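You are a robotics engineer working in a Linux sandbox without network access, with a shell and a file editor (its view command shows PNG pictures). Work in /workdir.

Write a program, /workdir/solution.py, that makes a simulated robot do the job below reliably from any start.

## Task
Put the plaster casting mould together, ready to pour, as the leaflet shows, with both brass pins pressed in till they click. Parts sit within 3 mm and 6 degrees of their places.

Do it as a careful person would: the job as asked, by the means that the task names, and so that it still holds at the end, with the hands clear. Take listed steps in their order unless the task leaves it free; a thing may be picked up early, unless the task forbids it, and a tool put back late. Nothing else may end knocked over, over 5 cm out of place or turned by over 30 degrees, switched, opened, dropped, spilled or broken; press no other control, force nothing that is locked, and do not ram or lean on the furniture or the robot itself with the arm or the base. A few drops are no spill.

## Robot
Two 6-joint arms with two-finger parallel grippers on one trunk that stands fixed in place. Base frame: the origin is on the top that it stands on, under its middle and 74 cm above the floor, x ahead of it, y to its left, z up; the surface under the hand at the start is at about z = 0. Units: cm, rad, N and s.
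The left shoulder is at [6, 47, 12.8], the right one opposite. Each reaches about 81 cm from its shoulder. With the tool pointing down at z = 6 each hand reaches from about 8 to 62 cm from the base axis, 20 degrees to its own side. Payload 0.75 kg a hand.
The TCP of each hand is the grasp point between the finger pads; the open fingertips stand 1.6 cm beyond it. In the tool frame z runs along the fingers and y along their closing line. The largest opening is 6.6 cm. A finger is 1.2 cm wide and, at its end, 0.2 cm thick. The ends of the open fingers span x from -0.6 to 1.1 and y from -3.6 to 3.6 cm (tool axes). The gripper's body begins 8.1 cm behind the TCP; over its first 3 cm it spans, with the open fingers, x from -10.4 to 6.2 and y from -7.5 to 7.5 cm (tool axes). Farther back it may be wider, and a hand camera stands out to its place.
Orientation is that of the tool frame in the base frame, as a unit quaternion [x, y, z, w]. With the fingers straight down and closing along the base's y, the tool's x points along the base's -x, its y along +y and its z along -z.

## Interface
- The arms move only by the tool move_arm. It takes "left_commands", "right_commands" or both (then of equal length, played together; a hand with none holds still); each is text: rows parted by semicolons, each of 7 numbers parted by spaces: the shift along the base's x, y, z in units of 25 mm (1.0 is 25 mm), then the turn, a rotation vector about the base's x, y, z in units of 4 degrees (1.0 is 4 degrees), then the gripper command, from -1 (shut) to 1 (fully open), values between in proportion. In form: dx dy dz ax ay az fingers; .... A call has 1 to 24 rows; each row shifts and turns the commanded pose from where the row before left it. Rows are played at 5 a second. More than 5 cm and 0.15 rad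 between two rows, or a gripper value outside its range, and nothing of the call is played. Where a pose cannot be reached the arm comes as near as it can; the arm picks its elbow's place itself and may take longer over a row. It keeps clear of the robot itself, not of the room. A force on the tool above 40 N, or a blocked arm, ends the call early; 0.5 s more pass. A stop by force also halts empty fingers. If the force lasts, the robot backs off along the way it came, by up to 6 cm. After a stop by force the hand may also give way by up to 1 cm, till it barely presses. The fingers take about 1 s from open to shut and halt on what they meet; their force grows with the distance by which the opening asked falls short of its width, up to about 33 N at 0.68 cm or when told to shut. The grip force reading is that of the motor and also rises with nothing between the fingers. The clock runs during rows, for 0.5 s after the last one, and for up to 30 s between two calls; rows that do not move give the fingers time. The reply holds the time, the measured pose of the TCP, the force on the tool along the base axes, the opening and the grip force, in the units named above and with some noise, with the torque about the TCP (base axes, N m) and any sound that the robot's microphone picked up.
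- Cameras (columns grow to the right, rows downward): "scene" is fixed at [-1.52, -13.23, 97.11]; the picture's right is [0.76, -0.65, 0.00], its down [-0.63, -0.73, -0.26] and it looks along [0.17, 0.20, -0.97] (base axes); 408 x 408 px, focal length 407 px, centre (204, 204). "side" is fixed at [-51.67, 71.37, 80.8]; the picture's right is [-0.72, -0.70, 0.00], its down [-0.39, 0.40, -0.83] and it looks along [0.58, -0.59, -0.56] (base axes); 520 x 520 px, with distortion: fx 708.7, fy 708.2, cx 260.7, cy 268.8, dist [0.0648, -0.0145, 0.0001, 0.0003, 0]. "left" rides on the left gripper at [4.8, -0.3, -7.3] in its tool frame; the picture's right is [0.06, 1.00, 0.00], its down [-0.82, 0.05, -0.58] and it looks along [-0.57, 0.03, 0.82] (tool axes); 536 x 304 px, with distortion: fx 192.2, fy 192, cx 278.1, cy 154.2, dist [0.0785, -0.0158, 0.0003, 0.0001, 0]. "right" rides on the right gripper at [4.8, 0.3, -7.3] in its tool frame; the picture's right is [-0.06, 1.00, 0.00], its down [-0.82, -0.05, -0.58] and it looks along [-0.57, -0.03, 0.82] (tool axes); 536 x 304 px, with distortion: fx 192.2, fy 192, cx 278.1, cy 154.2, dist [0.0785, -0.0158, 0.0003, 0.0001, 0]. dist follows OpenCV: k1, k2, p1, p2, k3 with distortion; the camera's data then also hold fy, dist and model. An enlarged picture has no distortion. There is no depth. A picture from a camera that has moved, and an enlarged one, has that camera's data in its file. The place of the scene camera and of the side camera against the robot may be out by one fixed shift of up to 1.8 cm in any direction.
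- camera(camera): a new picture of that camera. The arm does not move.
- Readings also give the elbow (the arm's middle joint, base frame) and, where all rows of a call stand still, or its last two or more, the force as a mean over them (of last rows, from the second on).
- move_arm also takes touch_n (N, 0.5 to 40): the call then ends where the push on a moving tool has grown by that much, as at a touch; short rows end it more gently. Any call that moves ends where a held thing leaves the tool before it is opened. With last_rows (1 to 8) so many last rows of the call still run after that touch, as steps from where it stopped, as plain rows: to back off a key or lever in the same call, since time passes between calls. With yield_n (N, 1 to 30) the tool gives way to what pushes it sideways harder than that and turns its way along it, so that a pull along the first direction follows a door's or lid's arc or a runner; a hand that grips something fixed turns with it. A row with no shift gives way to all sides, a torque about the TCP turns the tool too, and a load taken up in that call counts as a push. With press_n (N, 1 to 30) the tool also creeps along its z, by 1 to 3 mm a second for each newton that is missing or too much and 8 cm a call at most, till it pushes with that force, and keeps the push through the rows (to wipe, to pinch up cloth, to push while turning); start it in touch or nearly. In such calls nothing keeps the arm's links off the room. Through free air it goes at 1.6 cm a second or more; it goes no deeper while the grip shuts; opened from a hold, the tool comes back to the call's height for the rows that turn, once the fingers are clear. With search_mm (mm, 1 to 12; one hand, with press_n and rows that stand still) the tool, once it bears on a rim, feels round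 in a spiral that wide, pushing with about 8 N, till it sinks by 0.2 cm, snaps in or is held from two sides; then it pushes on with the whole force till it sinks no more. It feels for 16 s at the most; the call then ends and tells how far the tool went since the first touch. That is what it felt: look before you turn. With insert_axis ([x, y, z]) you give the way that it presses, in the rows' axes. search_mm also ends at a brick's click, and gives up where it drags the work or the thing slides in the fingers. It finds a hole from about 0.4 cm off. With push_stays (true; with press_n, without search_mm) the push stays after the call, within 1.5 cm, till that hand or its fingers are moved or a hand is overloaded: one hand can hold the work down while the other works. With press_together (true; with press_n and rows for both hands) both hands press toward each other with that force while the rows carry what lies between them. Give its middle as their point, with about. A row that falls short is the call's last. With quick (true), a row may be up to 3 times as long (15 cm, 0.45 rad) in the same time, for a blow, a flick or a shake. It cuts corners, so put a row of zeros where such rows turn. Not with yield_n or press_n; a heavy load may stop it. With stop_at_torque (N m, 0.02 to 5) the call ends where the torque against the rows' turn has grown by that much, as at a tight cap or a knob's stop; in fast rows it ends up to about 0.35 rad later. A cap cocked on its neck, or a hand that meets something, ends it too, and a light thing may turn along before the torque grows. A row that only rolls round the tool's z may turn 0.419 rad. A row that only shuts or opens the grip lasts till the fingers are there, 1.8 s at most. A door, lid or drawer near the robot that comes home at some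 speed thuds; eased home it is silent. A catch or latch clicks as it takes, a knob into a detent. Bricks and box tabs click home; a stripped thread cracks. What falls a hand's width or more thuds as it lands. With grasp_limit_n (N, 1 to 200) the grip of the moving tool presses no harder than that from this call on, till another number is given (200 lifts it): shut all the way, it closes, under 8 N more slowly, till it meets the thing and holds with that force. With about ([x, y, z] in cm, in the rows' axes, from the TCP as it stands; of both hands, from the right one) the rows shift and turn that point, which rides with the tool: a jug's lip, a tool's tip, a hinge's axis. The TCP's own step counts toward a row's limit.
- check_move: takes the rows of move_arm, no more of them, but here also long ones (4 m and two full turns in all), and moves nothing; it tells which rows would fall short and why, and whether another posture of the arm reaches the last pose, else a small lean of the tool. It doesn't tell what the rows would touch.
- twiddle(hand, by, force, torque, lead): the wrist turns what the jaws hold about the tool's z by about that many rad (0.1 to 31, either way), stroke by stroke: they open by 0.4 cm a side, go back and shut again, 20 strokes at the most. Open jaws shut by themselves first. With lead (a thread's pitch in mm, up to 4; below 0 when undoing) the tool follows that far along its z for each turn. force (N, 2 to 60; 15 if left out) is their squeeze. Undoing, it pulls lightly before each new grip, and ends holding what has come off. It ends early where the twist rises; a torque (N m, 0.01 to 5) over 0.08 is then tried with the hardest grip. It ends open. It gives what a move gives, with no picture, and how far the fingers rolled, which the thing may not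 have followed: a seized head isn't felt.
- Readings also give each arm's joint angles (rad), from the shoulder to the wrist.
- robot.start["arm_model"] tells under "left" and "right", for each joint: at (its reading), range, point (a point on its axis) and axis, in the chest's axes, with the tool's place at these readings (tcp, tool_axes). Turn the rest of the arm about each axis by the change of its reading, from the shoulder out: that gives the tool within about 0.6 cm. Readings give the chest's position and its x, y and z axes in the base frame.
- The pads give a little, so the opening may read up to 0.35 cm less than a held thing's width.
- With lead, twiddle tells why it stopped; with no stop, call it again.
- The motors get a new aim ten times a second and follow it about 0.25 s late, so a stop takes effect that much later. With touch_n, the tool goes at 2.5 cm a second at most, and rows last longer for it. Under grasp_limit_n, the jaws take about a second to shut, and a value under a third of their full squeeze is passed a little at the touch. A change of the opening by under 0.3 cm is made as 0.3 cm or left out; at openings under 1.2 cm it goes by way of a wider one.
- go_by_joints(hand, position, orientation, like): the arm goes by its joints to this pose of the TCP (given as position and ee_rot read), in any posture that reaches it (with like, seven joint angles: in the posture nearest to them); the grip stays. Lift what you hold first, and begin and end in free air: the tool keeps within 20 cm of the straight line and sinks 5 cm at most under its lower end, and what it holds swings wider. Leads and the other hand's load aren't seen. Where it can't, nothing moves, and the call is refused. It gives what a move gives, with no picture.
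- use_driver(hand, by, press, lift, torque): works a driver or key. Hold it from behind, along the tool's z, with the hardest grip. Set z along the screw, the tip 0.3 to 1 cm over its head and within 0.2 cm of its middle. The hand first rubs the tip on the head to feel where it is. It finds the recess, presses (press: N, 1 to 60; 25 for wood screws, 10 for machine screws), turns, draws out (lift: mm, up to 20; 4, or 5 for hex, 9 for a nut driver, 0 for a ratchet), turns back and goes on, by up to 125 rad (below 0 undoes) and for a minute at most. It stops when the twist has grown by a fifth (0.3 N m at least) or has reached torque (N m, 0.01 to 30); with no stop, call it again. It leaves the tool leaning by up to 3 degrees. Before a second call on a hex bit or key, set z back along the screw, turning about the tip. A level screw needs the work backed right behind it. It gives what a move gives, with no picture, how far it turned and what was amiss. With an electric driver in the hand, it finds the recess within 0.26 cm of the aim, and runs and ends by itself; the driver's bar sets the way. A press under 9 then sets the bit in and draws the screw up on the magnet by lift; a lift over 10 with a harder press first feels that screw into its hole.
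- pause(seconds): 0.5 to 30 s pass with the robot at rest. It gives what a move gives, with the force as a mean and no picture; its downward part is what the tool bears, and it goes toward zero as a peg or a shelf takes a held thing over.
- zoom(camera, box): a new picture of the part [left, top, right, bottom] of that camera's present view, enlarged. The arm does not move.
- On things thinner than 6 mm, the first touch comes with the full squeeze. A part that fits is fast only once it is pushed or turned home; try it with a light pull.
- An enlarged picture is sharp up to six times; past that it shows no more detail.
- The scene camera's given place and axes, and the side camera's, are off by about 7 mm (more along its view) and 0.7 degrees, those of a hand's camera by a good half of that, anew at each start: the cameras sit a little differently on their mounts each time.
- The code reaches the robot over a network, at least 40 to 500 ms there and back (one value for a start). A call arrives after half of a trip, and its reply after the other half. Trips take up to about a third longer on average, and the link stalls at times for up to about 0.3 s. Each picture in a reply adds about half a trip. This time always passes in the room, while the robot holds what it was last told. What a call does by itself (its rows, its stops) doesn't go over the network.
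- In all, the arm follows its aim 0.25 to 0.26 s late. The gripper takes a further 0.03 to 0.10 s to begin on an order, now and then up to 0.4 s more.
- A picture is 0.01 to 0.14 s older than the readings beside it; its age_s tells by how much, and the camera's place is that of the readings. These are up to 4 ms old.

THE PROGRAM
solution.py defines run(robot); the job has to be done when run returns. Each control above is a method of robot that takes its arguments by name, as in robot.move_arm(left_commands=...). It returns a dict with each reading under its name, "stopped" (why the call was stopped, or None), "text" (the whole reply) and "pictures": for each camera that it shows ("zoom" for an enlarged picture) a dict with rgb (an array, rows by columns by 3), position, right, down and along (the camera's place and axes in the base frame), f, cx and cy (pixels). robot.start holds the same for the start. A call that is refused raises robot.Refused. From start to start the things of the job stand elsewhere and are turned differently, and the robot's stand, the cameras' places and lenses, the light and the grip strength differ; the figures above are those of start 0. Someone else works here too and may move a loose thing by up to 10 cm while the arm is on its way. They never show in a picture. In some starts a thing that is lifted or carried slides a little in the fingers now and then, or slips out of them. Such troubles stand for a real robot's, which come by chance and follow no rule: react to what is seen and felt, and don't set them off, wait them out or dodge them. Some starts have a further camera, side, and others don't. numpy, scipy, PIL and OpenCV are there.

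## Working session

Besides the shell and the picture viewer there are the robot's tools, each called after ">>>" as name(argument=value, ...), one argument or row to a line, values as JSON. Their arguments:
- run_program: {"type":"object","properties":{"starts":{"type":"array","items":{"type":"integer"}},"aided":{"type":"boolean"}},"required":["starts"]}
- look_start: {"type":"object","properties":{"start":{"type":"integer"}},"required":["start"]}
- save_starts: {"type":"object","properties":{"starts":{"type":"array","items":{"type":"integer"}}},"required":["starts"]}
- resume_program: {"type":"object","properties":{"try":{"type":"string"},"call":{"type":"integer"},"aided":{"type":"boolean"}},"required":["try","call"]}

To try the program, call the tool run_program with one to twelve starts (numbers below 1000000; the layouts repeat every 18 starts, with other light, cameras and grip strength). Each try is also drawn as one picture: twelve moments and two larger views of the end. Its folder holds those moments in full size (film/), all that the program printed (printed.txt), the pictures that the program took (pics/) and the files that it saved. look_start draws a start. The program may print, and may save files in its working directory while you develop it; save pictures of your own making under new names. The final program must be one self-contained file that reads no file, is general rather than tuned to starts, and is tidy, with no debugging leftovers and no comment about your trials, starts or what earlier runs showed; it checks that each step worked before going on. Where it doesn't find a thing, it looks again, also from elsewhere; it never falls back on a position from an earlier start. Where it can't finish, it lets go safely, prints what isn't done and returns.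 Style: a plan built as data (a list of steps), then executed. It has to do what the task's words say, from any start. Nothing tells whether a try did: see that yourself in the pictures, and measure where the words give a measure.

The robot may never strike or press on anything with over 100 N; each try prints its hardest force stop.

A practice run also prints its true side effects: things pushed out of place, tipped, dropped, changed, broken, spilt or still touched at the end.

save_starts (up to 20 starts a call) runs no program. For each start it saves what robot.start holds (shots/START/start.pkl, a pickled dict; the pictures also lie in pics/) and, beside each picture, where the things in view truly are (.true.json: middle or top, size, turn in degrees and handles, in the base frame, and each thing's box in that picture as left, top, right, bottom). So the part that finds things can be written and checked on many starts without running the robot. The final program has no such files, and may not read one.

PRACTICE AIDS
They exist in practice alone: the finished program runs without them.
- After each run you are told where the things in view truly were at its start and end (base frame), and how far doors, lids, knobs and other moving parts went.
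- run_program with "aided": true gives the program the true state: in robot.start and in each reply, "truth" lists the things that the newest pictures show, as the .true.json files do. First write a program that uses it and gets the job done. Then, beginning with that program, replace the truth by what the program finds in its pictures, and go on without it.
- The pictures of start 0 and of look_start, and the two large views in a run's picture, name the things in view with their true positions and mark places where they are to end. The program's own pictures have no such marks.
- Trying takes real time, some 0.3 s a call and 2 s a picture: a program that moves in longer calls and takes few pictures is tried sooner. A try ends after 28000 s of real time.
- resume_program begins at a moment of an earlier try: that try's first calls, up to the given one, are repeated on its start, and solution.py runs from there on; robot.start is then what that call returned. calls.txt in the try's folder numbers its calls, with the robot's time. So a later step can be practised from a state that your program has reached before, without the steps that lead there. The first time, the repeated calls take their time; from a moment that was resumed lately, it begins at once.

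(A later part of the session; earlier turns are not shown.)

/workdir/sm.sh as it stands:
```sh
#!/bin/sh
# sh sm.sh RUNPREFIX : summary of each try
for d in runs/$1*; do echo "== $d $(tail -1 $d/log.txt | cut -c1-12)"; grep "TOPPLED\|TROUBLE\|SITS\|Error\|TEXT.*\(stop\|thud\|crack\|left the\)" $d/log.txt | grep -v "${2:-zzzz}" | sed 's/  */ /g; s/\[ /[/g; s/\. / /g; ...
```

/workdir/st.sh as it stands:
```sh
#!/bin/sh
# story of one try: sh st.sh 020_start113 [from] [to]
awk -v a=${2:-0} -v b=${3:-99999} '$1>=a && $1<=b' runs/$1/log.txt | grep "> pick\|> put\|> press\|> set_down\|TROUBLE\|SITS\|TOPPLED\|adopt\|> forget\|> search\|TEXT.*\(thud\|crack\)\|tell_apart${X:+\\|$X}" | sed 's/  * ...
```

>>> run_program(
  starts=[138,141,132,131,137,142,133,135,140,126,129,130],
  aided=true,
)

```text
start 138: the program ran to its end; ended at 1473 s after 893 calls; force stops 0; side effects: none; picture: runs/021_start138/film.png
truly, at the start (base frame, cm): mould foot middle [17.0, 2.4, 2.6], turned -13.0 degrees; mould half middle [14.4, -25.6, 6.3], turned 96.0 degrees; seam clamp middle [29.6, 19.8, 3.2], turned -125.0 degrees; mould half middle [19.4, 19.1, 6.3], turned 11.0 degrees; seam clamp middle [13.2, 34.3, 1.6], turned 122.0 degrees; plaster collar middle [27.0, -21.5, 2.8], turned -90.0 degrees; slip funnel middle [18.4, -16.5, 3.6], turned -73.0 degrees; locating pin middle [27.6, -15.0, 1.8], turned -141.0 degrees; locating pin middle [4.1, -12.4, 0.6], turned -171.0 degrees; mould leaflet middle [46.2, -12.6, 13.3], turned -92.0 degrees; mould ware board middle [19.0, -2.5, 1.9], turned -90.0 degrees; blue towel middle [37.7, 44.1, 1.9], its own corners [[43.4, 52.3, 0.1], [48.4, 37.6, 0.2], [38.8, 36.6, 2.9], [26.3, 48.1, 0.1]], 25% lying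 open
truly, at the end (base frame, cm): mould foot middle [17.0, 2.4, 2.6], turned -13.0 degrees; mould half middle [13.5, 3.2, 9.1], turned 167.0 degrees; seam clamp middle [15.8, -2.5, 7.8], turned 167.0 degrees; mould half middle [20.3, 1.7, 9.1], turned -14.0 degrees; seam clamp middle [18.1, 7.4, 7.8], turned -14.0 degrees; plaster collar middle [17.0, 2.5, 15.1], turned 167.0 degrees; slip funnel middle [16.9, 2.6, 17.1], turned -125.0 degrees; locating pin middle [11.7, 3.6, 4.6], turned -56.0 degrees; locating pin middle [22.2, 1.3, 4.6], turned 92.0 degrees; teal t-shirt middle [31.8, -51.5, 3.5], its own corners (two of the hem, then the upper outer ends) [[23.8, -50.9, 0.2], [31.7, -48.9, 0.1], [33.6, -61.3, 0.1], [25.8, -44.2, 0.3]], the middle of its top edge [41.1, -56.7, 0.2], 18% lying open; blue towel middle [37.7, 44.1, 1.9], its own corners [[43.4, 52.3, 0.1], [48.4, 37.6, 0.2], [38.8, 36.6, 2.9], [26.3, 48.1, 0.1]], 25% lying open; folded teal t-shirt middle [15.5, -76.8, 3.1], turned -89.0 degrees; folded teal t-shirt middle [16.3, -76.3, 1.0], turned -91.0 degrees
Looking afresh, since the pin is not where it was thought to be
Looking afresh, since the pin is not where it was thought to be
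Looking afresh, since the first pin does not go in
Looking afresh, since the fingers did not get the clamp
Looking afresh, since the left arm was stopped: it fell short
The mould is together and ready to pour.
cpu 106

start 141: the program ran to its end; ended at 1325 s after 833 calls; force stops 0; side effects: none; picture: runs/021_start141/film.png
truly, at the start (base frame, cm): mould foot middle [55.5, -8.7, 2.6], turned 87.0 degrees; mould half middle [57.6, 16.6, 6.3], turned 34.0 degrees; seam clamp middle [49.8, -26.8, 3.2], turned -97.0 degrees; mould half middle [60.2, -41.0, 6.3], turned -90.0 degrees; seam clamp middle [54.7, -31.2, 3.2], turned 58.0 degrees; plaster collar middle [62.0, 4.3, 2.8], turned -127.0 degrees; slip funnel middle [44.8, 7.0, 3.6], turned -162.0 degrees; locating pin middle [51.2, 1.6, 1.8], turned -35.0 degrees; locating pin middle [45.8, -11.5, 1.8], turned -44.0 degrees; mould leaflet middle [21.8, -11.6, 13.3], turned 99.0 degrees; folded teal t-shirt middle [54.6, 66.8, 3.1], turned 91.0 degrees; folded teal t-shirt middle [53.7, 66.3, 1.0], turned 89.0 degrees; teal t-shirt middle [38.2, 41.5, 3.5], its own corners (two of the hem, then the upper outer ends) [[46.2, 40.9, 0.2], [38.3, 38.9, 0.1], [36.4, 51.3, 0.1], [44.2, 34.1, 0.3]], the middle of its top edge [28.9, 46.7, 0.2], 18% lying open; mould ware board middle [51.5, -8.5, 1.9], turned 87.0 degrees; blue towel middle [32.2, -54.1, 1.9], its own corners [[26.6, -62.3, 0.1], [21.6, -47.6, 0.2], [31.2, -46.6, 2.9], [43.7, -58.1, 0.1]], 25% lying open
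truly, at the end (base frame, cm): mould foot middle [55.7, -8.9, 2.6], turned 87.0 degrees; mould half middle [55.5, -12.3, 9.1], turned -93.0 degrees; seam clamp middle [60.9, -9.1, 7.8], turned -93.0 degrees; mould half middle [55.9, -5.3, 9.1], turned 87.0 degrees; seam clamp middle [50.7, -8.6, 7.8], turned 87.0 degrees; plaster collar middle [55.8, -8.7, 15.1], turned -100.0 degrees; slip funnel middle [55.9, -8.7, 17.1], turned 166.0 degrees; locating pin middle [56.0, -3.5, 4.6], turned 58.0 degrees; locating pin middle [55.4, -14.2, 4.6], turned -100.0 degrees; blue towel middle [32.2, -54.1, 1.9], its own corners [[26.6, -62.3, 0.1], [21.6, -47.6, 0.2], [31.2, -46.6, 2.9], [43.7, -58.1, 0.1]], 25% lying open; folded teal t-shirt middle [54.6, 66.8, 3.1], turned 91.0 degrees; teal t-shirt middle [38.2, 41.5, 3.5], its own corners (two of the hem, then the upper outer ends) [[46.2, 40.9, 0.2], [38.3, 38.9, 0.1], [36.4, 51.3, 0.1], [44.2, 34.1, 0.3]], the middle of its top edge [28.9, 46.7, 0.2], 18% lying open; folded teal t-shirt middle [53.7, 66.3, 1.0], turned 89.0 degrees
Looking afresh, since the fingers did not get the pin
Looking afresh, since the left arm was stopped: stopped in row 9 (left hand): the held thing left the tool; the commanded pose is now the measured one
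Looking afresh, since the left arm was stopped: stopped in row 18 (left hand): the held thing left the tool; the commanded pose is now the measured one
Looking afresh, since the left arm cannot go straight there
The mould is together and ready to pour.
cpu 129

start 132: the program ran to its end; ended at 1498 s after 799 calls; force stops 0; side effects: none; picture: runs/021_start132/film.png
truly, at the start (base frame, cm): mould foot middle [55.5, -7.8, 2.6], turned 90.0 degrees; mould half middle [61.3, 8.3, 6.3], turned -128.0 degrees; seam clamp middle [41.6, -26.2, 3.2], turned -166.0 degrees; mould half middle [61.0, -32.7, 6.3], turned -152.0 degrees; seam clamp middle [39.9, -47.0, 0.9], turned -25.0 degrees; plaster collar middle [46.2, 10.2, 2.8], turned 0.0 degrees; slip funnel middle [39.3, -14.0, 3.6], turned 19.0 degrees; locating pin middle [35.4, -14.0, 0.6], turned 63.0 degrees; locating pin middle [43.9, 16.3, 1.8], turned 39.0 degrees; folded teal t-shirt middle [54.5, 66.8, 3.1], turned 91.0 degrees; folded teal t-shirt middle [53.7, 66.3, 1.0], turned 89.0 degrees; teal t-shirt middle [38.2, 41.5, 3.5], its own corners (two of the hem, then the upper outer ends) [[46.2, 40.9, 0.2], [38.3, 38.9, 0.1], [36.4, 51.3, 0.1], [44.2, 34.2, 0.3]], the middle of its top edge [28.9, 46.7, 0.2], 18% lying open; mould ware board middle [51.5, -7.8, 1.9], turned 90.0 degrees; blue towel middle [32.3, -54.2, 1.9], its own corners [[26.6, -62.3, 0.1], [21.6, -47.6, 0.2], [31.2, -46.7, 2.8], [43.7, -58.5, 0.1]], 26% lying open; mould leaflet middle [22.6, -2.5, 13.3], turned 91.0 degrees
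truly, at the end (base frame, cm): mould foot middle [55.4, -7.8, 2.6], turned 90.0 degrees; mould half middle [55.3, -11.3, 9.1], turned -90.0 degrees; seam clamp middle [50.3, -7.8, 7.8], turned 90.0 degrees; mould half middle [55.4, -4.3, 9.1], turned 90.0 degrees; seam clamp middle [60.4, -7.8, 7.8], turned 90.0 degrees; plaster collar middle [55.3, -7.8, 15.1], turned -13.0 degrees; slip funnel middle [55.2, -7.9, 17.1], turned -89.0 degrees; locating pin middle [55.4, -13.2, 4.6], turned 139.0 degrees; locating pin middle [55.4, -2.4, 4.6], turned 169.0 degrees; blue towel middle [32.3, -54.2, 1.9], its own corners [[26.6, -62.3, 0.1], [21.6, -47.6, 0.2], [31.1, -46.6, 2.8], [43.7, -58.6, 0.2]], 26% lying open; folded teal t-shirt middle [54.5, 66.8, 3.1], turned 91.0 degrees; teal t-shirt middle [38.2, 41.5, 3.5], its own corners (two of the hem, then the upper outer ends) [[46.2, 40.9, 0.2], [38.3, 38.9, 0.1], [36.4, 51.3, 0.1], [44.2, 34.2, 0.3]], the middle of its top edge [28.9, 46.7, 0.2], 18% lying open; folded teal t-shirt middle [53.7, 66.3, 1.0], turned 89.0 degrees
Looking afresh, since no hand can press on the clamp
Looking afresh, since no hand can press on the clamp
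Looking afresh, since no hand can press on the clamp
The mould is together and ready to pour.
cpu 150

start 131: the program ran to its end; ended at 933 s after 607 calls; force stops 0; side effects: none; picture: runs/021_start131/film.png
truly, at the start (base frame, cm): mould foot middle [16.6, -12.5, 2.6], turned 1.0 degrees; mould half middle [15.0, -24.8, 6.3], turned -90.0 degrees; seam clamp middle [22.0, 14.7, 3.2], turned 43.0 degrees; mould half middle [18.5, 26.8, 6.3], turned 120.0 degrees; seam clamp middle [9.4, 14.0, 3.2], turned 31.0 degrees; plaster collar middle [28.3, -26.9, 2.8], turned 145.0 degrees; slip funnel middle [31.9, -15.2, 3.6], turned -111.0 degrees; locating pin middle [18.2, -0.3, 1.8], turned -161.0 degrees; locating pin middle [25.2, -3.7, 1.8], turned 163.0 degrees; mould leaflet middle [48.8, -2.5, 13.3], turned -84.0 degrees; mould ware board middle [20.0, -2.3, 1.9], turned -90.0 degrees; teal t-shirt middle [31.8, -51.5, 3.5], its own corners (two of the hem, then the upper outer ends) [[23.8, -50.9, 0.2], [31.7, -48.9, 0.1], [33.6, -61.3, 0.1], [25.8, -44.1, 0.3]], the middle of its top edge [41.1, -56.7, 0.2], 18% lying open; blue towel middle [37.7, 44.1, 1.9], its own corners [[43.4, 52.3, 0.1], [48.4, 37.6, 0.2], [38.8, 36.6, 2.9], [26.3, 48.1, 0.1]], 25% lying open
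truly, at the end (base frame, cm): mould foot middle [16.6, -12.4, 2.6], turned 1.0 degrees; mould half middle [20.1, -12.3, 9.1], turned 1.0 degrees; seam clamp middle [16.5, -7.2, 7.8], turned -179.0 degrees; mould half middle [13.1, -12.4, 9.1], turned -179.0 degrees; seam clamp middle [16.6, -17.5, 7.8], turned 1.0 degrees; plaster collar middle [16.6, -12.3, 15.1], turned 114.0 degrees; slip funnel middle [16.7, -12.3, 17.1], turned -170.0 degrees; locating pin middle [22.0, -12.3, 4.6], turned 39.0 degrees; locating pin middle [11.2, -12.5, 4.6], turned 34.0 degrees; teal t-shirt middle [31.8, -51.5, 3.5], its own corners (two of the hem, then the upper outer ends) [[23.8, -50.9, 0.2], [31.7, -48.9, 0.1], [33.6, -61.3, 0.1], [25.8, -44.1, 0.3]], the middle of its top edge [41.1, -56.7, 0.2], 18% lying open; blue towel middle [37.7, 44.1, 1.9], its own corners [[43.4, 52.3, 0.1], [48.4, 37.6, 0.2], [38.8, 36.6, 2.9], [26.3, 48.1, 0.1]], 25% lying open; folded teal t-shirt middle [15.5, -76.8, 3.1], turned -89.0 degrees; folded teal t-shirt middle [16.4, -76.3, 1.0], turned -91.0 degrees
The mould is together and ready to pour.
cpu 88

start 137: the program ran to its end; ended at 1335 s after 826 calls; force stops 0; side effects: none; picture: runs/021_start137/film.png
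truly, at the start (base frame, cm): mould foot middle [15.0, -2.5, 2.6], turned -90.0 degrees; mould half middle [20.7, -23.6, 6.3], turned -58.0 degrees; seam clamp middle [31.6, 22.8, 3.2], turned -75.0 degrees; mould half middle [17.5, 27.5, 6.3], turned 136.0 degrees; seam clamp middle [1.6, 24.9, 0.9], turned -102.0 degrees; plaster collar middle [33.5, -24.5, 2.4], turned -2.0 degrees; slip funnel middle [34.9, -12.1, 1.8], turned -153.0 degrees; locating pin middle [7.0, -12.4, 1.8], turned -162.0 degrees; locating pin middle [33.1, -1.3, 0.6], turned 2.0 degrees; mould leaflet middle [48.4, -8.1, 13.3], turned -91.0 degrees; mould ware board middle [19.0, -2.5, 1.9], turned -90.0 degrees; blue towel middle [37.7, 44.1, 1.9], its own corners [[43.4, 52.3, 0.1], [48.4, 37.6, 0.2], [38.8, 36.6, 2.9], [26.3, 48.1, 0.1]], 25% lying open
truly, at the end (base frame, cm): mould foot middle [15.0, -2.5, 2.6], turned -90.0 degrees; mould half middle [14.9, -6.0, 9.1], turned -91.0 degrees; seam clamp middle [9.9, -2.4, 7.8], turned 90.0 degrees; mould half middle [15.0, 1.0, 9.1], turned 89.0 degrees; seam clamp middle [20.1, -2.6, 7.8], turned -91.0 degrees; plaster collar middle [15.0, -2.5, 15.1], turned -156.0 degrees; slip funnel middle [15.1, -2.5, 17.1], turned 1.0 degrees; locating pin middle [15.0, -7.9, 4.6], turned -16.0 degrees; locating pin middle [15.0, 2.9, 4.6], turned 3.0 degrees; teal t-shirt middle [31.8, -51.5, 3.5], its own corners (two of the hem, then the upper outer ends) [[23.8, -50.9, 0.2], [31.7, -48.9, 0.1], [33.6, -61.3, 0.1], [25.8, -44.2, 0.3]], the middle of its top edge [41.1, -56.7, 0.2], 18% lying open; blue towel middle [37.7, 44.1, 1.9], its own corners [[43.4, 52.3, 0.1], [48.4, 37.6, 0.2], [38.8, 36.6, 2.9], [26.3, 48.1, 0.1]], 25%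 lying open
Looking afresh, since the fingers did not get the pin
The mould is together and ready to pour.
cpu 100

start 142: the program ran to its end; ended at 1874 s after 1198 calls; force stops 0; side effects: none; picture: runs/021_start142/film.png
truly, at the start (base frame, cm): mould foot middle [15.0, -2.5, 2.6], turned -90.0 degrees; mould half middle [12.0, -26.8, 6.3], turned 15.0 degrees; seam clamp middle [11.5, 12.9, 3.2], turned 112.0 degrees; mould half middle [8.1, 26.1, 6.3], turned -57.0 degrees; seam clamp middle [22.9, 33.5, 2.0], turned 99.0 degrees; plaster collar middle [29.7, -22.5, 2.8], turned 138.0 degrees; slip funnel middle [14.8, -15.1, 3.6], turned -172.0 degrees; locating pin middle [20.2, -15.2, 1.8], turned 171.0 degrees; locating pin middle [21.0, -24.6, 1.8], turned 153.0 degrees; mould leaflet middle [47.7, -5.8, 13.3], turned -93.0 degrees; mould ware board middle [19.0, -2.5, 1.9], turned -90.0 degrees; blue towel middle [37.7, 44.1, 1.9], its own corners [[43.4, 52.3, 0.1], [48.4, 37.6, 0.2], [38.8, 36.6, 2.9], [26.3, 48.1, 0.1]], 25% lying open
truly, at the end (base frame, cm): mould foot middle [17.1, -2.5, 2.6], turned -88.0 degrees; mould half middle [14.9, -5.9, 9.1], turned -89.0 degrees; seam clamp middle [11.6, 12.9, 3.2], turned 112.0 degrees; mould half middle [14.7, 1.3, 9.1], turned 92.0 degrees; seam clamp middle [3.7, -8.5, 0.9], turned 87.0 degrees; plaster collar middle [29.8, -22.5, 2.8], turned 138.0 degrees; slip funnel middle [14.9, -15.1, 3.6], turned -172.0 degrees; locating pin middle [16.9, 2.9, 4.6], turned 41.0 degrees; locating pin middle [17.3, -7.9, 4.6], turned -59.0 degrees; teal t-shirt middle [31.8, -51.5, 3.5], its own corners (two of the hem, then the upper outer ends) [[23.8, -50.9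, 0.2], [31.7, -48.9, 0.1], [33.6, -61.3, 0.1], [25.8, -44.2, 0.3]], the middle of its top edge [41.1, -56.7, 0.2], 18% lying open; blue towel middle [37.7, 44.1, 1.9], its own corners [[43.4, 52.3, 0.1], [48.4, 37.6, 0.2], [38.8, 36.6, 2.9], [26.3, 48.1, 0.1]], 25% lying open; folded teal t-shirt middle [15.5, -76.8, 3.1], turned -89.0 degrees; folded teal t-shirt middle [16.3, -76.3, 1.0], turned -91.0 degrees
Looking afresh, since the right arm was stopped: stopped in row 7 (right hand): the held thing left the tool; the commanded pose is now the measured one
Looking afresh, since the clamp has not stayed where it was put
Giving up: the first half cannot be made to sit right
Not done: first half, second half, first clamp, second clamp, collar, funnel
cpu 210

start 133: the program ran to its end; ended at 1053 s after 603 calls; force stops 0; side effects: none; picture: runs/021_start133/film.png
truly, at the start (base frame, cm): mould foot middle [55.8, -6.4, 2.6], turned 89.0 degrees; mould half middle [69.2, 11.7, 5.6], turned -59.0 degrees; seam clamp middle [52.8, -22.8, 3.2], turned -52.0 degrees; mould half middle [63.7, -30.4, 6.3], turned -88.0 degrees; seam clamp middle [39.7, -44.4, 1.6], turned -84.0 degrees; plaster collar middle [52.8, 7.6, 2.8], turned 3.0 degrees; slip funnel middle [41.3, 9.0, 3.6], turned -98.0 degrees; locating pin middle [46.7, -11.7, 1.8], turned -23.0 degrees; locating pin middle [42.2, -13.2, 3.4], turned 89.0 degrees; mould leaflet middle [24.5, -1.0, 13.3], turned 83.0 degrees; mould ware board middle [51.8, -6.3, 1.9], turned 89.0 degrees; blue towel middle [32.3, -54.1, 1.9], its own corners [[26.6, -62.3, 0.1], [21.6, -47.6, 0.2], [31.2, -46.6, 2.9], [43.7, -58.1, 0.1]], 25% lying open; teal t-shirt middle [38.2, 41.5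, 3.5], its own corners (two of the hem, then the upper outer ends) [[46.2, 40.9, 0.2], [38.3, 38.9, 0.1], [36.4, 51.3, 0.1], [44.2, 34.2, 0.3]], the middle of its top edge [28.9, 46.7, 0.2], 18% lying open
truly, at the end (base frame, cm): mould foot middle [55.7, -6.4, 2.6], turned 89.0 degrees; mould half middle [55.6, -9.9, 9.1], turned -92.0 degrees; seam clamp middle [50.4, -6.3, 7.8], turned -91.0 degrees; mould half middle [55.8, -2.9, 9.1], turned 88.0 degrees; seam clamp middle [61.0, -6.6, 7.8], turned 88.0 degrees; plaster collar middle [55.7, -6.6, 15.1], turned 28.0 degrees; slip funnel middle [55.7, -6.6, 17.1], turned -179.0 degrees; locating pin middle [55.6, -11.8, 4.6], turned -150.0 degrees; locating pin middle [55.8, -1.0, 4.6], turned 14.0 degrees; blue towel middle [32.3, -54.1, 1.9], its own corners [[26.6, -62.3, 0.1], [21.6, -47.6, 0.2], [31.2, -46.6, 2.9], [43.7, -58.1, 0.1]], 25% lying open
The mould is together and ready to pour.
cpu 92

start 135: the program ran to its end; ended at 1167 s after 647 calls; force stops 0; side effects: none; picture: runs/021_start135/film.png
truly, at the start (base frame, cm): mould foot middle [56.9, -7.4, 2.6], turned 88.0 degrees; mould half middle [65.3, 17.4, 6.3], turned 0.0 degrees; seam clamp middle [40.6, -38.0, 3.2], turned -16.0 degrees; mould half middle [46.4, -29.0, 6.3], turned -134.0 degrees; seam clamp middle [59.5, -39.9, 3.2], turned -164.0 degrees; plaster collar middle [67.8, 5.1, 2.4], turned 95.0 degrees; slip funnel middle [50.6, 12.4, 3.6], turned -4.0 degrees; locating pin middle [41.1, 14.9, 1.8], turned 44.0 degrees; locating pin middle [39.0, -3.7, 0.6], turned 177.0 degrees; folded teal t-shirt middle [54.6, 66.8, 3.1], turned 91.0 degrees; folded teal t-shirt middle [53.7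, 66.3, 1.0], turned 89.0 degrees; teal t-shirt middle [38.2, 41.5, 3.5], its own corners (two of the hem, then the upper outer ends) [[46.2, 40.9, 0.2], [38.3, 38.9, 0.1], [36.4, 51.3, 0.1], [44.2, 34.1, 0.3]], the middle of its top edge [28.9, 46.7, 0.2], 18% lying open; blue towel middle [32.2, -54.1, 1.9], its own corners [[26.6, -62.3, 0.1], [21.6, -47.6, 0.2], [31.2, -46.6, 2.9], [43.7, -58.1, 0.1]], 25% lying open; mould leaflet middle [23.0, 2.0, 13.3], turned 90.0 degrees; mould ware board middle [52.9, -7.2, 1.9], turned 88.0 degrees
truly, at the end (base frame, cm): mould foot middle [56.9, -7.3, 2.6], turned 88.0 degrees; mould half middle [56.7, -10.8, 9.1], turned -92.0 degrees; seam clamp middle [51.6, -7.2, 7.8], turned 88.0 degrees; mould half middle [57.0, -3.8, 9.1], turned 88.0 degrees; seam clamp middle [62.1, -7.6, 7.8], turned -92.0 degrees; plaster collar middle [56.9, -7.3, 15.1], turned 66.0 degrees; slip funnel middle [57.0, -7.3, 17.1], turned -13.0 degrees; locating pin middle [57.0, -1.9, 4.6], turned 149.0 degrees; locating pin middle [56.7, -12.7, 4.6], turned 176.0 degrees; blue towel middle [32.2, -54.1, 1.9], its own corners [[26.6, -62.3, 0.1], [21.6, -47.6, 0.2], [31.2, -46.6, 2.9], [43.7, -58.1, 0.1]], 25% lying open; folded teal t-shirt middle [54.6, 66.8, 3.1], turned 91.0 degrees; teal t-shirt middle [38.2, 41.5, 3.5], its own corners (two of the hem, then the upper outer ends) [[46.2, 40.9, 0.2], [38.3, 38.9, 0.1], [36.4, 51.3, 0.1], [44.2, 34.1, 0.3]], the middle of its top edge [28.9, 46.7, 0.2], 18% lying open; folded teal t-shirt middle [53.7, 66.3, 1.0], turned 89.0 degrees
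Looking afresh, since the right arm cannot go straight there
The mould is together and ready to pour.
cpu 93

start 140: the program ran to its end; ended at 1019 s after 601 calls; force stops 0; side effects: none; picture: runs/021_start140/film.png
truly, at the start (base frame, cm): mould foot middle [55.6, -8.0, 2.6], turned 90.0 degrees; mould half middle [61.6, 14.9, 6.3], turned -37.0 degrees; seam clamp middle [43.5, -38.8, 3.2], turned -117.0 degrees; mould half middle [52.9, -26.2, 6.3], turned 82.0 degrees; seam clamp middle [41.4, -29.4, 3.2], turned 47.0 degrees; plaster collar middle [43.0, 16.5, 2.8], turned -94.0 degrees; slip funnel middle [50.8, 12.3, 3.6], turned -85.0 degrees; locating pin middle [41.2, -3.8, 1.8], turned -71.0 degrees; locating pin middle [38.9, -7.1, 1.8], turned 38.0 degrees; mould leaflet middle [25.2, -0.6, 13.3], turned 90.0 degrees; blue towel middle [32.2, -54.1, 1.9], its own corners [[26.6, -62.3, 0.1], [21.6, -47.6, 0.2], [31.2, -46.6, 2.9], [43.7, -58.1, 0.1]], 25% lying open; mould ware board middle [51.6, -8.0, 1.9], turned 90.0 degrees; teal t-shirt middle [38.2, 41.5, 3.5], its own corners (two of the hem, then the upper outer ends) [[46.2, 40.9, 0.2], [38.3, 38.9, 0.1], [36.4, 51.3, 0.1], [44.2, 34.1, 0.3]], the middle of its top edge [28.9, 46.7, 0.2], 18% lying open
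truly, at the end (base frame, cm): mould foot middle [55.6, -8.0, 2.6], turned 90.0 degrees; mould half middle [55.6, -11.5, 9.1], turned -91.0 degrees; seam clamp middle [50.7, -7.8, 7.8], turned 89.0 degrees; mould half middle [55.7, -4.5, 9.1], turned 89.0 degrees; seam clamp middle [60.8, -8.0, 7.8], turned 89.0 degrees; plaster collar middle [55.7, -8.0, 15.1], turned -21.0 degrees; slip funnel middle [55.7, -7.9, 17.1], turned -46.0 degrees; locating pin middle [55.6, -13.4, 4.6], turned -161.0 degrees; locating pin middle [55.7, -2.6, 4.6], turned -134.0 degrees; blue towel middle [32.2, -54.1, 1.9], its own corners [[26.6, -62.3, 0.1], [21.6, -47.6, 0.2], [31.2, -46.6, 2.9], [43.7, -58.1, 0.1]], 25% lying open; folded teal t-shirt middle [54.6, 66.8, 3.1], turned 91.0 degrees; teal t-shirt middle [38.2, 41.5, 3.5], its own corners (two of the hem, then the upper outer ends) [[46.2, 40.9, 0.2], [38.3, 38.9, 0.1], [36.4, 51.3, 0.1], [44.2, 34.1, 0.3]], the middle of its top edge [28.9, 46.7, 0.2], 18% lying open; folded teal t-shirt middle [53.7, 66.3, 1.0], turned 89.0 degrees
Looking afresh, since no way was found to bring the second pin
Looking afresh, since no way was found to bring the second pin
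The mould is together and ready to pour.
cpu 92

start 126: the program ran to its end; ended at 942 s after 570 calls; force stops 0; side effects: none; picture: runs/021_start126/film.png
truly, at the start (base frame, cm): mould foot middle [15.0, -2.5, 2.6], turned -90.0 degrees; mould half middle [2.0, -26.5, 5.7], turned 174.0 degrees; seam clamp middle [24.5, 30.1, 3.2], turned 95.0 degrees; mould half middle [8.8, 26.5, 6.3], turned 166.0 degrees; seam clamp middle [29.7, 31.4, 3.2], turned -23.0 degrees; plaster collar middle [31.4, -20.7, 2.8], turned 38.0 degrees; slip funnel middle [33.7, -13.1, 1.8], turned 148.0 degrees; locating pin middle [20.8, -15.5, 1.8], turned 113.0 degrees; locating pin middle [25.1, -14.4, 1.8], turned -145.0 degrees; mould leaflet middle [49.2, 3.8, 13.3], turned -85.0 degrees; mould ware board middle [19.0, -2.5, 1.9], turned -90.0 degrees; blue towel middle [37.7, 44.1, 1.9], its own corners [[43.4, 52.3, 0.1], [48.4, 37.6, 0.2], [38.8, 36.6, 2.9], [26.3, 48.1, 0.1]], 25% lying open
truly, at the end (base frame, cm): mould foot middle [15.0, -2.4, 2.6], turned -90.0 degrees; mould half middle [14.9, 1.0, 9.1], turned 90.0 degrees; seam clamp middle [9.9, -2.5, 7.8], turned -89.0 degrees; mould half middle [15.0, -6.0, 9.1], turned -89.0 degrees; seam clamp middle [20.3, -2.4, 7.8], turned 90.0 degrees; plaster collar middle [15.0, -2.4, 15.1], turned -103.0 degrees; slip funnel middle [15.0, -2.3, 17.1], turned -44.0 degrees; locating pin middle [15.0, -7.9, 4.6], turned -1.0 degrees; locating pin middle [15.0, 2.9, 4.6], turned 0.0 degrees; teal t-shirt middle [31.8, -51.5, 3.5], its own corners (two of the hem, then the upper outer ends) [[23.8, -50.9, 0.2], [31.7, -48.9, 0.1], [33.6, -61.3, 0.1], [25.8, -44.1, 0.3]], the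 middle of its top edge [41.1, -56.7, 0.2], 18% lying open; blue towel middle [37.7, 44.1, 1.9], its own corners [[43.4, 52.3, 0.1], [48.4, 37.6, 0.2], [38.8, 36.6, 2.9], [26.3, 48.1, 0.1]], 25% lying open; folded teal t-shirt middle [15.5, -76.8, 3.1], turned -89.0 degrees; folded teal t-shirt middle [16.4, -76.3, 1.0], turned -91.0 degrees
Looking afresh, since the right arm was stopped: stopped in row 5 (right hand): the held thing left the tool; the commanded pose is now the measured one
The mould is together and ready to pour.
cpu 75

start 129: the program ran to its end; ended at 874 s after 571 calls; force stops 0; side effects: none; picture: runs/021_start129/film.png
truly, at the start (base frame, cm): mould foot middle [15.0, -2.5, 2.6], turned -90.0 degrees; mould half middle [10.1, -27.1, 6.3], turned -30.0 degrees; seam clamp middle [30.0, 33.5, 2.0], turned -68.0 degrees; mould half middle [14.8, 26.3, 6.3], turned 145.0 degrees; seam clamp middle [28.2, 24.8, 3.2], turned -82.0 degrees; plaster collar middle [33.5, -3.5, 2.4], turned 82.0 degrees; slip funnel middle [29.0, -26.1, 3.6], turned -161.0 degrees; locating pin middle [13.4, -12.6, 1.8], turned 161.0 degrees; locating pin middle [15.9, -16.4, 1.8], turned 175.0 degrees; mould leaflet middle [49.6, 2.7, 13.3], turned -89.0 degrees; mould ware board middle [19.0, -2.5, 1.9], turned -90.0 degrees; blue towel middle [37.7, 44.1, 1.9], its own corners [[43.4, 52.3, 0.1], [48.4, 37.6, 0.2], [38.8, 36.6, 2.9], [26.3, 48.1, 0.1]], 25% lying open; teal t-shirt middle [31.8, -51.5, 3.5], its own corners (two of the hem, then the upper outer ends) [[23.8, -50.9, 0.2], [31.7, -48.9, 0.1], [33.6, -61.3, 0.1], [25.8, -44.2, 0.3]], the middle of its top edge [41.1, -56.7, 0.2], 18% lying open
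truly, at the end (base frame, cm): mould foot middle [15.0, -2.8, 2.6], turned -90.0 degrees; mould half middle [15.0, -6.2, 9.1], turned -91.0 degrees; seam clamp middle [10.0, -2.6, 7.8], turned 89.0 degrees; mould half middle [15.1, 0.7, 9.1], turned 89.0 degrees; seam clamp middle [20.0, -2.9, 7.8], turned -91.0 degrees; plaster collar middle [15.0, -2.8, 15.1], turned -178.0 degrees; slip funnel middle [15.1, -2.9, 17.1], turned 157.0 degrees; locating pin middle [15.0, -8.2, 4.6], turned 114.0 degrees; locating pin middle [15.0, 2.6, 4.6], turned -31.0 degrees; teal t-shirt middle [31.8, -51.5, 3.5], its own corners (two of the hem, then the upper outer ends) [[23.8, -50.9, 0.2], [31.7, -48.9, 0.1], [33.6, -61.3, 0.1], [25.8, -44.2, 0.3]], the middle of its top edge [41.1, -56.7, 0.2], 18% lying open; blue towel middle [37.7, 44.1, 1.9], its own corners [[43.4, 52.3, 0.1], [48.4, 37.6, 0.2], [38.8, 36.6, 2.9], [26.3, 48.1, 0.1]], 25% lying open; folded teal t-shirt middle [16.3, -76.3, 1.0], turned -91.0 degrees
Looking afresh, since the pin is not where it was thought to be
Looking afresh, since no hand can press on the clamp
Looking afresh, since no hand can press on the clamp
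Looking afresh, since no hand can press on the clamp
The mould is together and ready to pour.
cpu 85

start 130: the program ran to its end; ended at 1017 s after 664 calls; force stops 0; side effects: none; picture: runs/021_start130/film.png
truly, at the start (base frame, cm): mould foot middle [15.6, -11.3, 2.6], turned -91.0 degrees; mould half middle [14.0, -25.0, 6.3], turned -90.0 degrees; seam clamp middle [7.2, 25.9, 3.2], turned -175.0 degrees; mould half middle [17.3, 25.5, 6.3], turned 130.0 degrees; seam clamp middle [31.8, 34.2, 1.6], turned -4.0 degrees; plaster collar middle [29.7, -19.5, 2.8], turned -96.0 degrees; slip funnel middle [27.5, -11.0, 4.2], turned -90.0 degrees; locating pin middle [19.4, 3.9, 1.8], turned 138.0 degrees; locating pin middle [8.1, 0.2, 1.8], turned -167.0 degrees; mould leaflet middle [49.2, 3.4, 13.3], turned -87.0 degrees; mould ware board middle [19.0, -2.5, 1.9], turned -90.0 degrees; blue towel middle [37.7, 44.1, 1.9], its own corners [[43.4, 52.3, 0.1], [48.4, 37.6, 0.2], [38.8, 36.6, 2.9], [26.3, 48.1, 0.1]], 25% lying open
truly, at the end (base frame, cm): mould foot middle [15.6, -11.2, 2.6], turned -91.0 degrees; mould half middle [15.7, -7.7, 9.1], turned 89.0 degrees; seam clamp middle [10.7, -11.2, 7.8], turned -92.0 degrees; mould half middle [15.6, -14.7, 9.1], turned -91.0 degrees; seam clamp middle [20.7, -11.3, 7.8], turned 90.0 degrees; plaster collar middle [15.6, -11.1, 15.1], turned -92.0 degrees; slip funnel middle [15.6, -11.2, 17.1], turned -103.0 degrees; locating pin middle [15.8, -5.8, 4.6], turned 19.0 degrees; locating pin middle [15.5, -16.6, 4.7], turned -136.0 degrees; teal t-shirt middle [31.8, -51.5, 3.5], its own corners (two of the hem, then the upper outer ends) [[23.8, -50.9, 0.2],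 [31.7, -48.9, 0.1], [33.6, -61.3, 0.1], [25.8, -44.1, 0.3]], the middle of its top edge [41.1, -56.7, 0.2], 18% lying open; blue towel middle [37.7, 44.1, 1.9], its own corners [[43.4, 52.3, 0.1], [48.4, 37.6, 0.2], [38.8, 36.6, 2.9], [26.3, 48.1, 0.1]], 25% lying open; folded teal t-shirt middle [15.5, -76.8, 3.1], turned -89.0 degrees; folded teal t-shirt middle [16.4, -76.3, 1.0], turned -91.0 degrees
Looking afresh, since the pin is not where it was thought to be
Looking afresh, since no hand can press on the clamp
Looking afresh, since no hand can press on the clamp
Looking afresh, since no hand can press on the clamp
The mould is together and ready to pour.
cpu 97
```

```bash
cd /workdir && sh sm.sh 021; cp -r src src_021; sh st.sh 021_start142 | cut -c1-220 | head -150
```

```text
== runs/021_start126  570  940.6 
81 first pin [0.2 0 6.1] 0.5deg TRUE [0 1 6] t179
101 first pin [0 0 0] 0.0deg TRUE [0 1 -0] t178
121 TEXT stopped in row 5 (right hand): the held thing left the tool; the commanded pose is now the measured o
121 TROUBLE the right arm was stopped: stopped in row 5 (right hand): the held thing left the tool; the comman
198 second pin [0.2 0.1 6.3] 0.3deg TRUE [0 -1 6] t1
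222 second pin [0 0 0] 0.0deg TRUE [0 -1 0] t1
279 first half [0.8 0.9 0.2] 0.3deg TRUE [1 2 -0] t0
343 second half [-0.6 -0.5 0.3] 0.2deg TRUE [-1 -1 0] t0
401 first clamp [1 -1.1 0.3] 0.6deg TRUE [-0 -1 0] t0
470 second clamp [0.9 -1.8 -0 ] 0.4deg TRUE [2 -1 1] t0
518 collar [-0.3 0 0 ] 0.0deg TRUE [-1 -0 -0] t0
563 funnel [1.1 -0.1 0.6] 0.8deg TRUE [1 0 -0] t0
== runs/021_start129  571  873.1 
90 first pin [-0.2 0.4 5.5] 0.4deg TRUE [0 0 5] t1
113 first pin [0 0 0] 0.0deg TRUE [0 0 -0] t1
152 TROUBLE the pin is not where it was thought to be
209 second pin [-0.2 0.1 6.1] 0.4deg TRUE [0 -0 5] t180
227 second pin [0 0 0] 0.0deg TRUE [0 -0 0] t178
279 first half [-0.3 0.2 0.1] 0.1deg TRUE [-1 0 -0] t0
330 second half [-0.3 -0.2 0.2] 0.2deg TRUE [0 -0 0] t0
386 first clamp [0.6 0.6 0 ] 1.0deg TRUE [1 1 0] t0
446 second clamp [-1.4 1.2 -0.3] 0.3deg TRUE [-0 1 1] t0
485 collar [0.9 0.4 -0.1] 0.1deg TRUE [1 0 -1] t0
485 TROUBLE no hand can press on the clamp
494 TROUBLE no hand can press on the clamp
501 TROUBLE no hand can press on the clamp
562 funnel [-1.4 -0.5 0.7] 0.7deg TRUE [-1 -1 -0] t0
== runs/021_start130  664 1006.4 
91 first pin [-0.2 -0 5.3] 0.2deg TRUE [0 0 6] t0
110 first pin [0 0 0] 0.0deg TRUE [0 -1 0] t1
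118 TROUBLE the pin is not where it was thought to be
181 second pin [-0.3 0.5 10.6] 0.8deg TRUE [-0 -0 11] t1
197 second pin [0 0 0] 0.0deg TRUE [-0 -0 1] t2
260 first half [0.9 -0.2 -0 ] 0.1deg TRUE [1 -0 0] t0
377 second half [0.6 -0.5 -0.1] 0.2deg TRUE [-0 -0 -0] t0
465 first clamp [-0.9 -1.7 0.4] 0.4deg TRUE [-1 -2 0] t0
537 second clamp [-0.4 0.9 0.1] 0.4deg TRUE [-0 1 1] t0
581 collar [1.3 0.2 -0.1] 0.1deg TRUE [1 0 -0] t0
622 funnel [-0.1 1.2 0.9] 0.5deg TRUE [-0 0 -0] t0
622 TROUBLE no hand can press on the clamp
634 TROUBLE no hand can press on the clamp
644 TROUBLE no hand can press on the clamp
== runs/021_start131  607  932.2 
88 first pin [-0.4 -0.5 6 ] 1.0deg TRUE [0 -0 6] t2
107 first pin [0 0 0] 0.0deg TRUE [0 -0 0] t2
162 second pin [-0.2 0.5 5.8] 0.2deg TRUE [-0 1 6] t0
179 second pin [0 0 0] 0.0deg TRUE [-0 1 -0] t1
223 first half [0 0.4 -0.2] 0.2deg TRUE [-0 0 0] t0
307 second half [0.6 0.4 -0.1] 0.6deg TRUE [-0 -0 -0] t0
398 first clamp [0.5 0.8 0.1] 0.7deg TRUE [0 2 0] t0
490 second clamp [-0.6 2.3 -0.2] 0.5deg TRUE [-1 2 1] t0
512 second clamp [-0.4 0.7 -0.4] 0.4deg TRUE [-1 1 1] t0
559 collar [0.4 1 -0.2] 0.1deg TRUE [-0 1 -1] t0
601 funnel [1.4 1.2 0.2] 0.6deg TRUE [1 1 -0] t0
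== runs/021_start132  799 1477.5 
104 first pin [0 0.2 9.9] 0.4deg TRUE [-0 0 11] t0
125 first pin [0 0 0] 0.0deg TRUE [-0 0 0] t1
221 second pin [-0.7 0 5.8] 1.0deg TRUE [-1 -0 6] t179
242 second pin [0 0 0] 0.0deg TRUE [-0 -0 -0] t179
343 first half [-0.2 0.8 0.3] 0.5deg TRUE [-0 1 0] t0
440 second half [0.6 -0.1 -0.2] 0.3deg TRUE [-0 -0 -0] t0
503 first clamp [0 -0.2 -0.4] 0.5deg TRUE [-0 -1 1] t0
628 second clamp [0.7 1.6 0.9] 1.3deg TRUE [-0 2 0] t0
703 collar [-0.5 0.2 -0.1] 0.0deg TRUE [-1 -0 -0] t0
762 funnel [-0.1 1.4 0.4] 0.2deg TRUE [-1 2 -0] t0
771 TROUBLE no hand can press on the clamp
778 TROUBLE no hand can press on the clamp
785 TROUBLE no hand can press on the clamp
== runs/021_start133  603 1051.8 
86 first pin [-0.5 0.5 5.2] 0.3deg TRUE [-0 1 6] t1
107 first pin [0 0 0] 0.0deg TRUE [-0 1 0] t2
163 second pin [-0.3 0.1 6.3] 0.3deg TRUE [0 -1 6] t1
182 second pin [0 0 0] 0.0deg TRUE [0 -1 0] t1
259 first half [0.3 -0.5 0 ] 1.4deg TRUE [1 -0 -0] t0
393 second half [0.3 0.6 -0.2] 1.1deg TRUE [1 0 0] t0
449 first clamp [1.3 1.2 -0.1] 0.7deg TRUE [2 1 0] t0
498 second clamp [-1.5 -1.3 0.7] 2.4deg TRUE [-0 -1 1] t0
542 collar [-0.7 0.4 -0.1] 0.0deg TRUE [0 0 -1] t0
596 funnel [-1.9 0.3 0.6] 0.6deg TRUE [-2 0 -0] t0
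== runs/021_start135  647 1163.6 
98 first pin [0.4 1.2 5.3] 1.1deg TRUE [-0 1 6] t3
115 first pin [0 0 0] 0.0deg TRUE [-0 0 0] t1
203 second pin [-0.1 -0.1 9.8] 0.3deg TRUE [-0 0 11] t180
226 second pin [0 0 0] 0.0deg TRUE [-1 0 -0] t179
280 first half [-0.7 -0.6 -0.1] 0.1deg TRUE [-1 -1 -0] t0
379 second half [0.5 0.1 -0.2] 0.3deg TRUE [0 -0 0] t0
442 first clamp [-1.2 0.3 -0.6] 1.0deg TRUE [-1 -0 0] t0
462 TROUBLE the right arm cannot go straight there
537 second clamp [-0.5 -1.5 0.4] 1.0deg TRUE [-1 -1 1] t0
581 collar [-0.6 -0.4 0.1] 0.4deg TRUE [-1 -1 -0] t0
639 funnel [-0.3 -1.7 0.6] 0.3deg TRUE [0 -1 -0] t0
== runs/021_start137  826 1332.2 
92 TROUBLE the fingers did not get the pin
159 first pin [-0.2 0.3 5.6] 0.2deg TRUE [-0 1 5] t179
177 first pin [0 0 0] 0.0deg TRUE [-0 1 0] t179
267 second pin [-0.3 0.4 4.1] 0.1deg TRUE [0 -1 6] t0
285 second pin [0 0 0] 0.0deg TRUE [0 -1 0] t1
331 first half [-0.6 0.3 0.2] 0.5deg TRUE [-1 0 0] t0
403 second half [0.9 0.6 0.2] 0.2deg TRUE [-0 -0 -0] t0
454 first clamp [1.2 -1 0 ] 0.3deg TRUE [0 -1 1] t0
543 second clamp [-0 2.5 0.3] 0.2deg TRUE [1 1 0] t0
568 second clamp [-0.3 -4.4 0.5] 0.7deg TRUE [1 -5 0] t0
597 second clamp [0.4 3.6 0.4] 0.9deg TRUE [1 3 0] t0
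625 second clamp [-0.1 -3.6 0.5] 0.9deg TRUE [1 -4 0] t0
670 second clamp [-0.2 0.5 0.2] 0.3deg TRUE [-0 0 0] t0
715 collar [1 0.3 -0.1] 0.2deg TRUE [1 -0 -1] t0
768 funnel [1.8 0.7 0.9] 0.2deg TRUE [2 -0 -0] t0
814 funnel [-0.2 -0.5 0.6] 0.2deg TRUE [0 -1 -0] t0
== runs/021_start138  893 1469.0 
48 TROUBLE the pin is not where it was thought to be
71 TROUBLE the pin is not where it was thought to be
232 TROUBLE the first pin does not go in
314 first pin [0.4 0.1 6.4] 0.2deg TRUE [0 -1 6] t180
335 first pin [0 0 0] 0.0deg TRUE [0 -1 -0] t179
447 second pin [-0 0 5.7] 0.4deg TRUE [-0 1 6] t180
467 second pin [0 0 0] 0.0deg TRUE [-0 1 0] t179
511 first half [-0.1 1.5 0.1] 0.0deg TRUE [1 1 -0] t0
561 second half [0.5 -0.6 -0.1] 0.4deg TRUE [1 -0 0] t0
646 first clamp [0.5 -2.2 0.6] 0.5deg TRUE [2 -2 1] t0
674 first clamp [0.3 -1.4 0.7] 0.5deg TRUE [2 -1 1] t0
702 TROUBLE the fingers did not get the clamp
703 TROUBLE the left arm was stopped: it fell short
777 second clamp [-0.1 0.4 0.2] 1.9deg TRUE [-0 0 1] t0
825 collar [0.5 -0.7 -0.3] 0.1deg TRUE [1 -1 -1] t0
881 funnel [0.8 -0.9 0.4] 0.6deg TRUE [1 -2 -0] t0
== runs/021_start140  601 1017.1 
125 first pin [-1.4 -0.4 6.9] 0.8deg TRUE [-1 -1 6] t177
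143 first pin [0 0 0] 0.0deg TRUE [0 0 -0] t178
147 TROUBLE no way was found to bring the second pin
156 TROUBLE no way was found to bring the second pin
225 second pin [0.4 -0.1 5.5] 0.6deg TRUE [-0 -1 6] t1
245 second pin [0 0 0] 0.0deg TRUE [-0 -1 -0] t0
295 first half [0.1 -0.9 0.2] 0.4deg TRUE [-0 -1 0] t0
382 second half [0.5 -0.4 0 ] 0.9deg TRUE [-0 -0 -0] t0
439 first clamp [0.9 -1.2 -0.1] 0.4deg TRUE [0 -2 1] t0
480 second clamp [0.6 -0.1 0.5] 0.7deg TRUE [0 0 0] t0
537 collar [-0 -0.7 0 ] 0.0deg TRUE [-0 -1 -1] t0
594 funnel [1 -0.6 1 ] 0.6deg TRUE [1 -1 -0] t0
== runs/021_start141  833 1323.3 
82 TROUBLE the fingers did not get the pin
120 TEXT stopped in row 9 (left hand): the held thing left the tool; the commanded pose is now the measured on
120 TROUBLE the left arm was stopped: stopped in row 9 (left hand): the held thing left the tool; the commande
185 first pin [1 0.7 7.6] 0.6deg TRUE [1 1 7] t177
206 first pin [0 0 0] 0.0deg TRUE [-0 1 0] t179
261 second pin [-0.4 -0.6 5.8] 0.7deg TRUE [-0 -1 6] t179
277 second pin [0 0 0] 0.0deg TRUE [-0 0 -0] t179
361 first half [-0.3 0.3 0.4] 0.8deg TRUE [-0 1 0] t0
383 TEXT stopped in row 18 (left hand): the held thing left the tool; the commanded pose is now the measured o
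383 TROUBLE the left arm was stopped: stopped in row 18 (left hand): the held thing left the tool; the command
515 second half [0.7 0.5 0.1] 0.1deg TRUE [1 0 -0] t0
576 first clamp [1.1 -2.3 -0.7] 0.5deg TRUE [1 -2 0] t0
604 first clamp [0.4 -1 -0.1] 0.8deg TRUE [0 -1 0] t0
684 second clamp [-0.7 -0.4 0.6] 0.2deg TRUE [-0 -1 1] t0
754 TROUBLE the left arm cannot go straight there
821 funnel [1.6 -1.2 0.4] 0.8deg TRUE [2 -2 -0] t0
== runs/021_start142 1198 1874.3 
98 first pin [-0.5 1.1 1.3] 0.1deg TRUE [1 -1 5] t178
111 first pin [0 0 0] 0.0deg TRUE [0 -0 -0] t180
135 TEXT stopped in row 7 (right hand): the held thing left the tool; the commanded pose is now the measured o
135 TROUBLE the right arm was stopped: stopped in row 7 (right hand): the held thing left the tool; the comman
210 second pin [0.1 0.7 5.9] 1.0deg TRUE [0 0 6] t179
229 second pin [0 0 0] 0.0deg TRUE [0 0 0] t179
292 first half [-0.7 0.5 0.2] 0.5deg TRUE [-1 -0 -0] t0
347 second half [1 1.1 0.5] 0.3deg TRUE [1 1 0] t0
413 TROUBLE the clamp has not stayed where it was put
554 first half [0.3 2.8 0 ] 0.3deg TRUE [-1 24 0] t0
688 first half [1.7 4.3 -0.1] 0.9deg TRUE [2 25 0] t0
831 first half [0.8 2.7 0 ] 0.4deg TRUE [1 24 0] t0
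991 second half [2.7 4.1 0.1] 0.3deg TRUE [3 24 0] t0
1035 second half [2.3 3.5 -0.1] 0.4deg TRUE [2 23 0] t0
1195 second half [1.2 3.3 -0.2] 0.8deg TRUE [2 23 0] t0
16 adopt foot@[15.4 -2.7 2.3] tilt 2
16 adopt board@[19. -5.9 1.5] tilt 1
16 adopt funnel@[15.4 -17.4 3.1] tilt 4
16 adopt half@[12.2 -29.2 6.4] tilt 1
16 adopt half@[8.4 24. 6.3] tilt 0
16 tell_apart scene collar@[29.8 -24.9 3. ] [-0. 0. 1.] -> [-0. 0. 1.] 
16 adopt collar@[29.8 -24.9 3. ] tilt 0
16 tell_apart scene clamp@[23.2 31.2 2. ] [0.03 0.02 1. ] -> [0.03 0.02 1. ] 
16 adopt clamp@[23.2 31.2 2. ] tilt 2
16 tell_apart scene clamp@[12. 10.9 2.4] [0.01 -0. 1. ] -> [0.01 -0. 1. ] 
16 adopt clamp@[12. 10.9 2.4] tilt 0
16 adopt pin@[20.5 -17.5 1.2] tilt 88
17 adopt pin@[21.6 -27. 0.5] tilt 82
40 (pin@[20.9 -15.2 1.7] cost 3.6 left lean 54 w1.2 )
66 > put left G([15.65 2.87 2.55])
98 SITS first pin [-0.5 1.1 1.3] 0.1deg TRUE [1. -1. 5.] t178
98 > press pin@[15.5 2.9 4.7]
111 SITS first pin [0. 0. 0.] 0.0deg TRUE [0. -0. -0.] t180
111 (pin@[21.7 -24.9 1.6] cost 5.3 right lean 61 w1.2 )
134 > put right G([15.65 -7.89 2.55])
135 TROUBLE the right arm  7 (right hand): the held thing left the tool
136 > forget pin@[16.6 -20.1 10.5]
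149 adopt pin@[17.1 -19.3 1.2] tilt 89
149 (pin@[16.9 -19.3 1.8] cost 7.1 right lean 61 w1.2 )
152 (pin@[17.1 -19.5 1.8] cost 4.2 right lean 47 w1.2 )
155 (pin@[17.1 -19.5 1.8] cost 6.2 right lean 47 w1.2 )
157 (pin@[17. -19.4 1.8] cost 7.0 right lean 61 w1.2 )
179 > put right G([15.67 -7.86 2.55])
210 SITS second pin [0.1 0.7 5.9] 1.0deg TRUE [0. 0. 6.] t179
210 > press pin@[15.6 -7.8 5.1]
229 SITS second pin [0. 0. 0.] 0.0deg TRUE [0. 0. 0.] t179
229 (half@[8.6 26.2 6.2] cost 4.7 left lean 40 w5.2 )
257 > put left G([15.59 -2.43 3.96])
292 SITS first half [-0.7 0.5 0.2] 0.5deg TRUE [-1. -0. -0.] t0
292 (half@[12.7 -26.8 6.3] cost 0.5 right lean 30 w5.2 )
312 > put right G([15.55 -2.41 3.96])
347 SITS second half [1. 1.1 0.5] 0.3deg TRUE [1. 1. 0.] t0
347 (clamp@[23.2 33.6 2. ] cost 6.7 left lean 28 w3.1 )
364 > put left G([10.36 -2.42 5.69])
413 > forget clamp@[10.3 -2.4 7.7]
413 TROUBLE the clamp has not stayed where it was put
426 > forget half@[15.4 -5.8 9.1]
426 > forget half@[15.4 1.1 9.1]
426 adopt half@[17.8 -5.8 9.6] tilt 0
426 tell_apart scene clamp@[4.3 -8.6 1.3] [0.98 -0.05 0.18] -> [0.98 -0.05 0.18] 
426 adopt clamp@[4.3 -8.6 1.3] tilt 80
432 > search [half]
435 adopt half@[17. 1.5 9.2] tilt 1
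437 (half@[17. 1.4 9.4] cost 2.1 left lean 70 w5.2 )
464 > put left G([15.49 -2.39 3.97])
554 SITS first half [0.3 2.8 0. ] 0.3deg TRUE [-1. 24. 0.] t0
554 (half@[15.2 1.1 9.1] cost 2.7 left lean 70 w5.2 )
569 > put left G([15.49 -2.4 3.97])
688 SITS first half [1.7 4.3 -0.1] 0.9deg TRUE [2. 25. 0.] t0
688 (half@[15. 1.3 9.1] cost 2.6 left lean 70 w5.2 )
702 > put left G([15.49 -2.4 3.97])
831 SITS first half [0.8 2.7 0. ] 0.4deg TRUE [1. 24. 0.] t0
831 (half@[17.9 -5.8 9.1] cost 1.1 right lean 30 w5.2 )
850 > put right G([15.47 -2.44 3.98])
991 SITS second half [2.7 4.1 0.1] 0.3deg TRUE [3. 24. 0.] t0
991 (half@[15.3 -5.8 9.1] cost 0.6 right lean 30 w5.2 )
1009 > put right G([15.63 -2.53 3.98])
1035 SITS second half [2.3 3.5 -0.1] 0.4deg TRUE [2. 23. 0.] t0
1035 (half@[15.4 -5.8 9.1] cost 0.4 right lean 30 w5.2 )
1053 > put right G([15.67 -2.52 3.99])
1195 SITS second half [1.2 3.3 -0.2] 0.8deg TRUE [2. 23. 0.] t0
```

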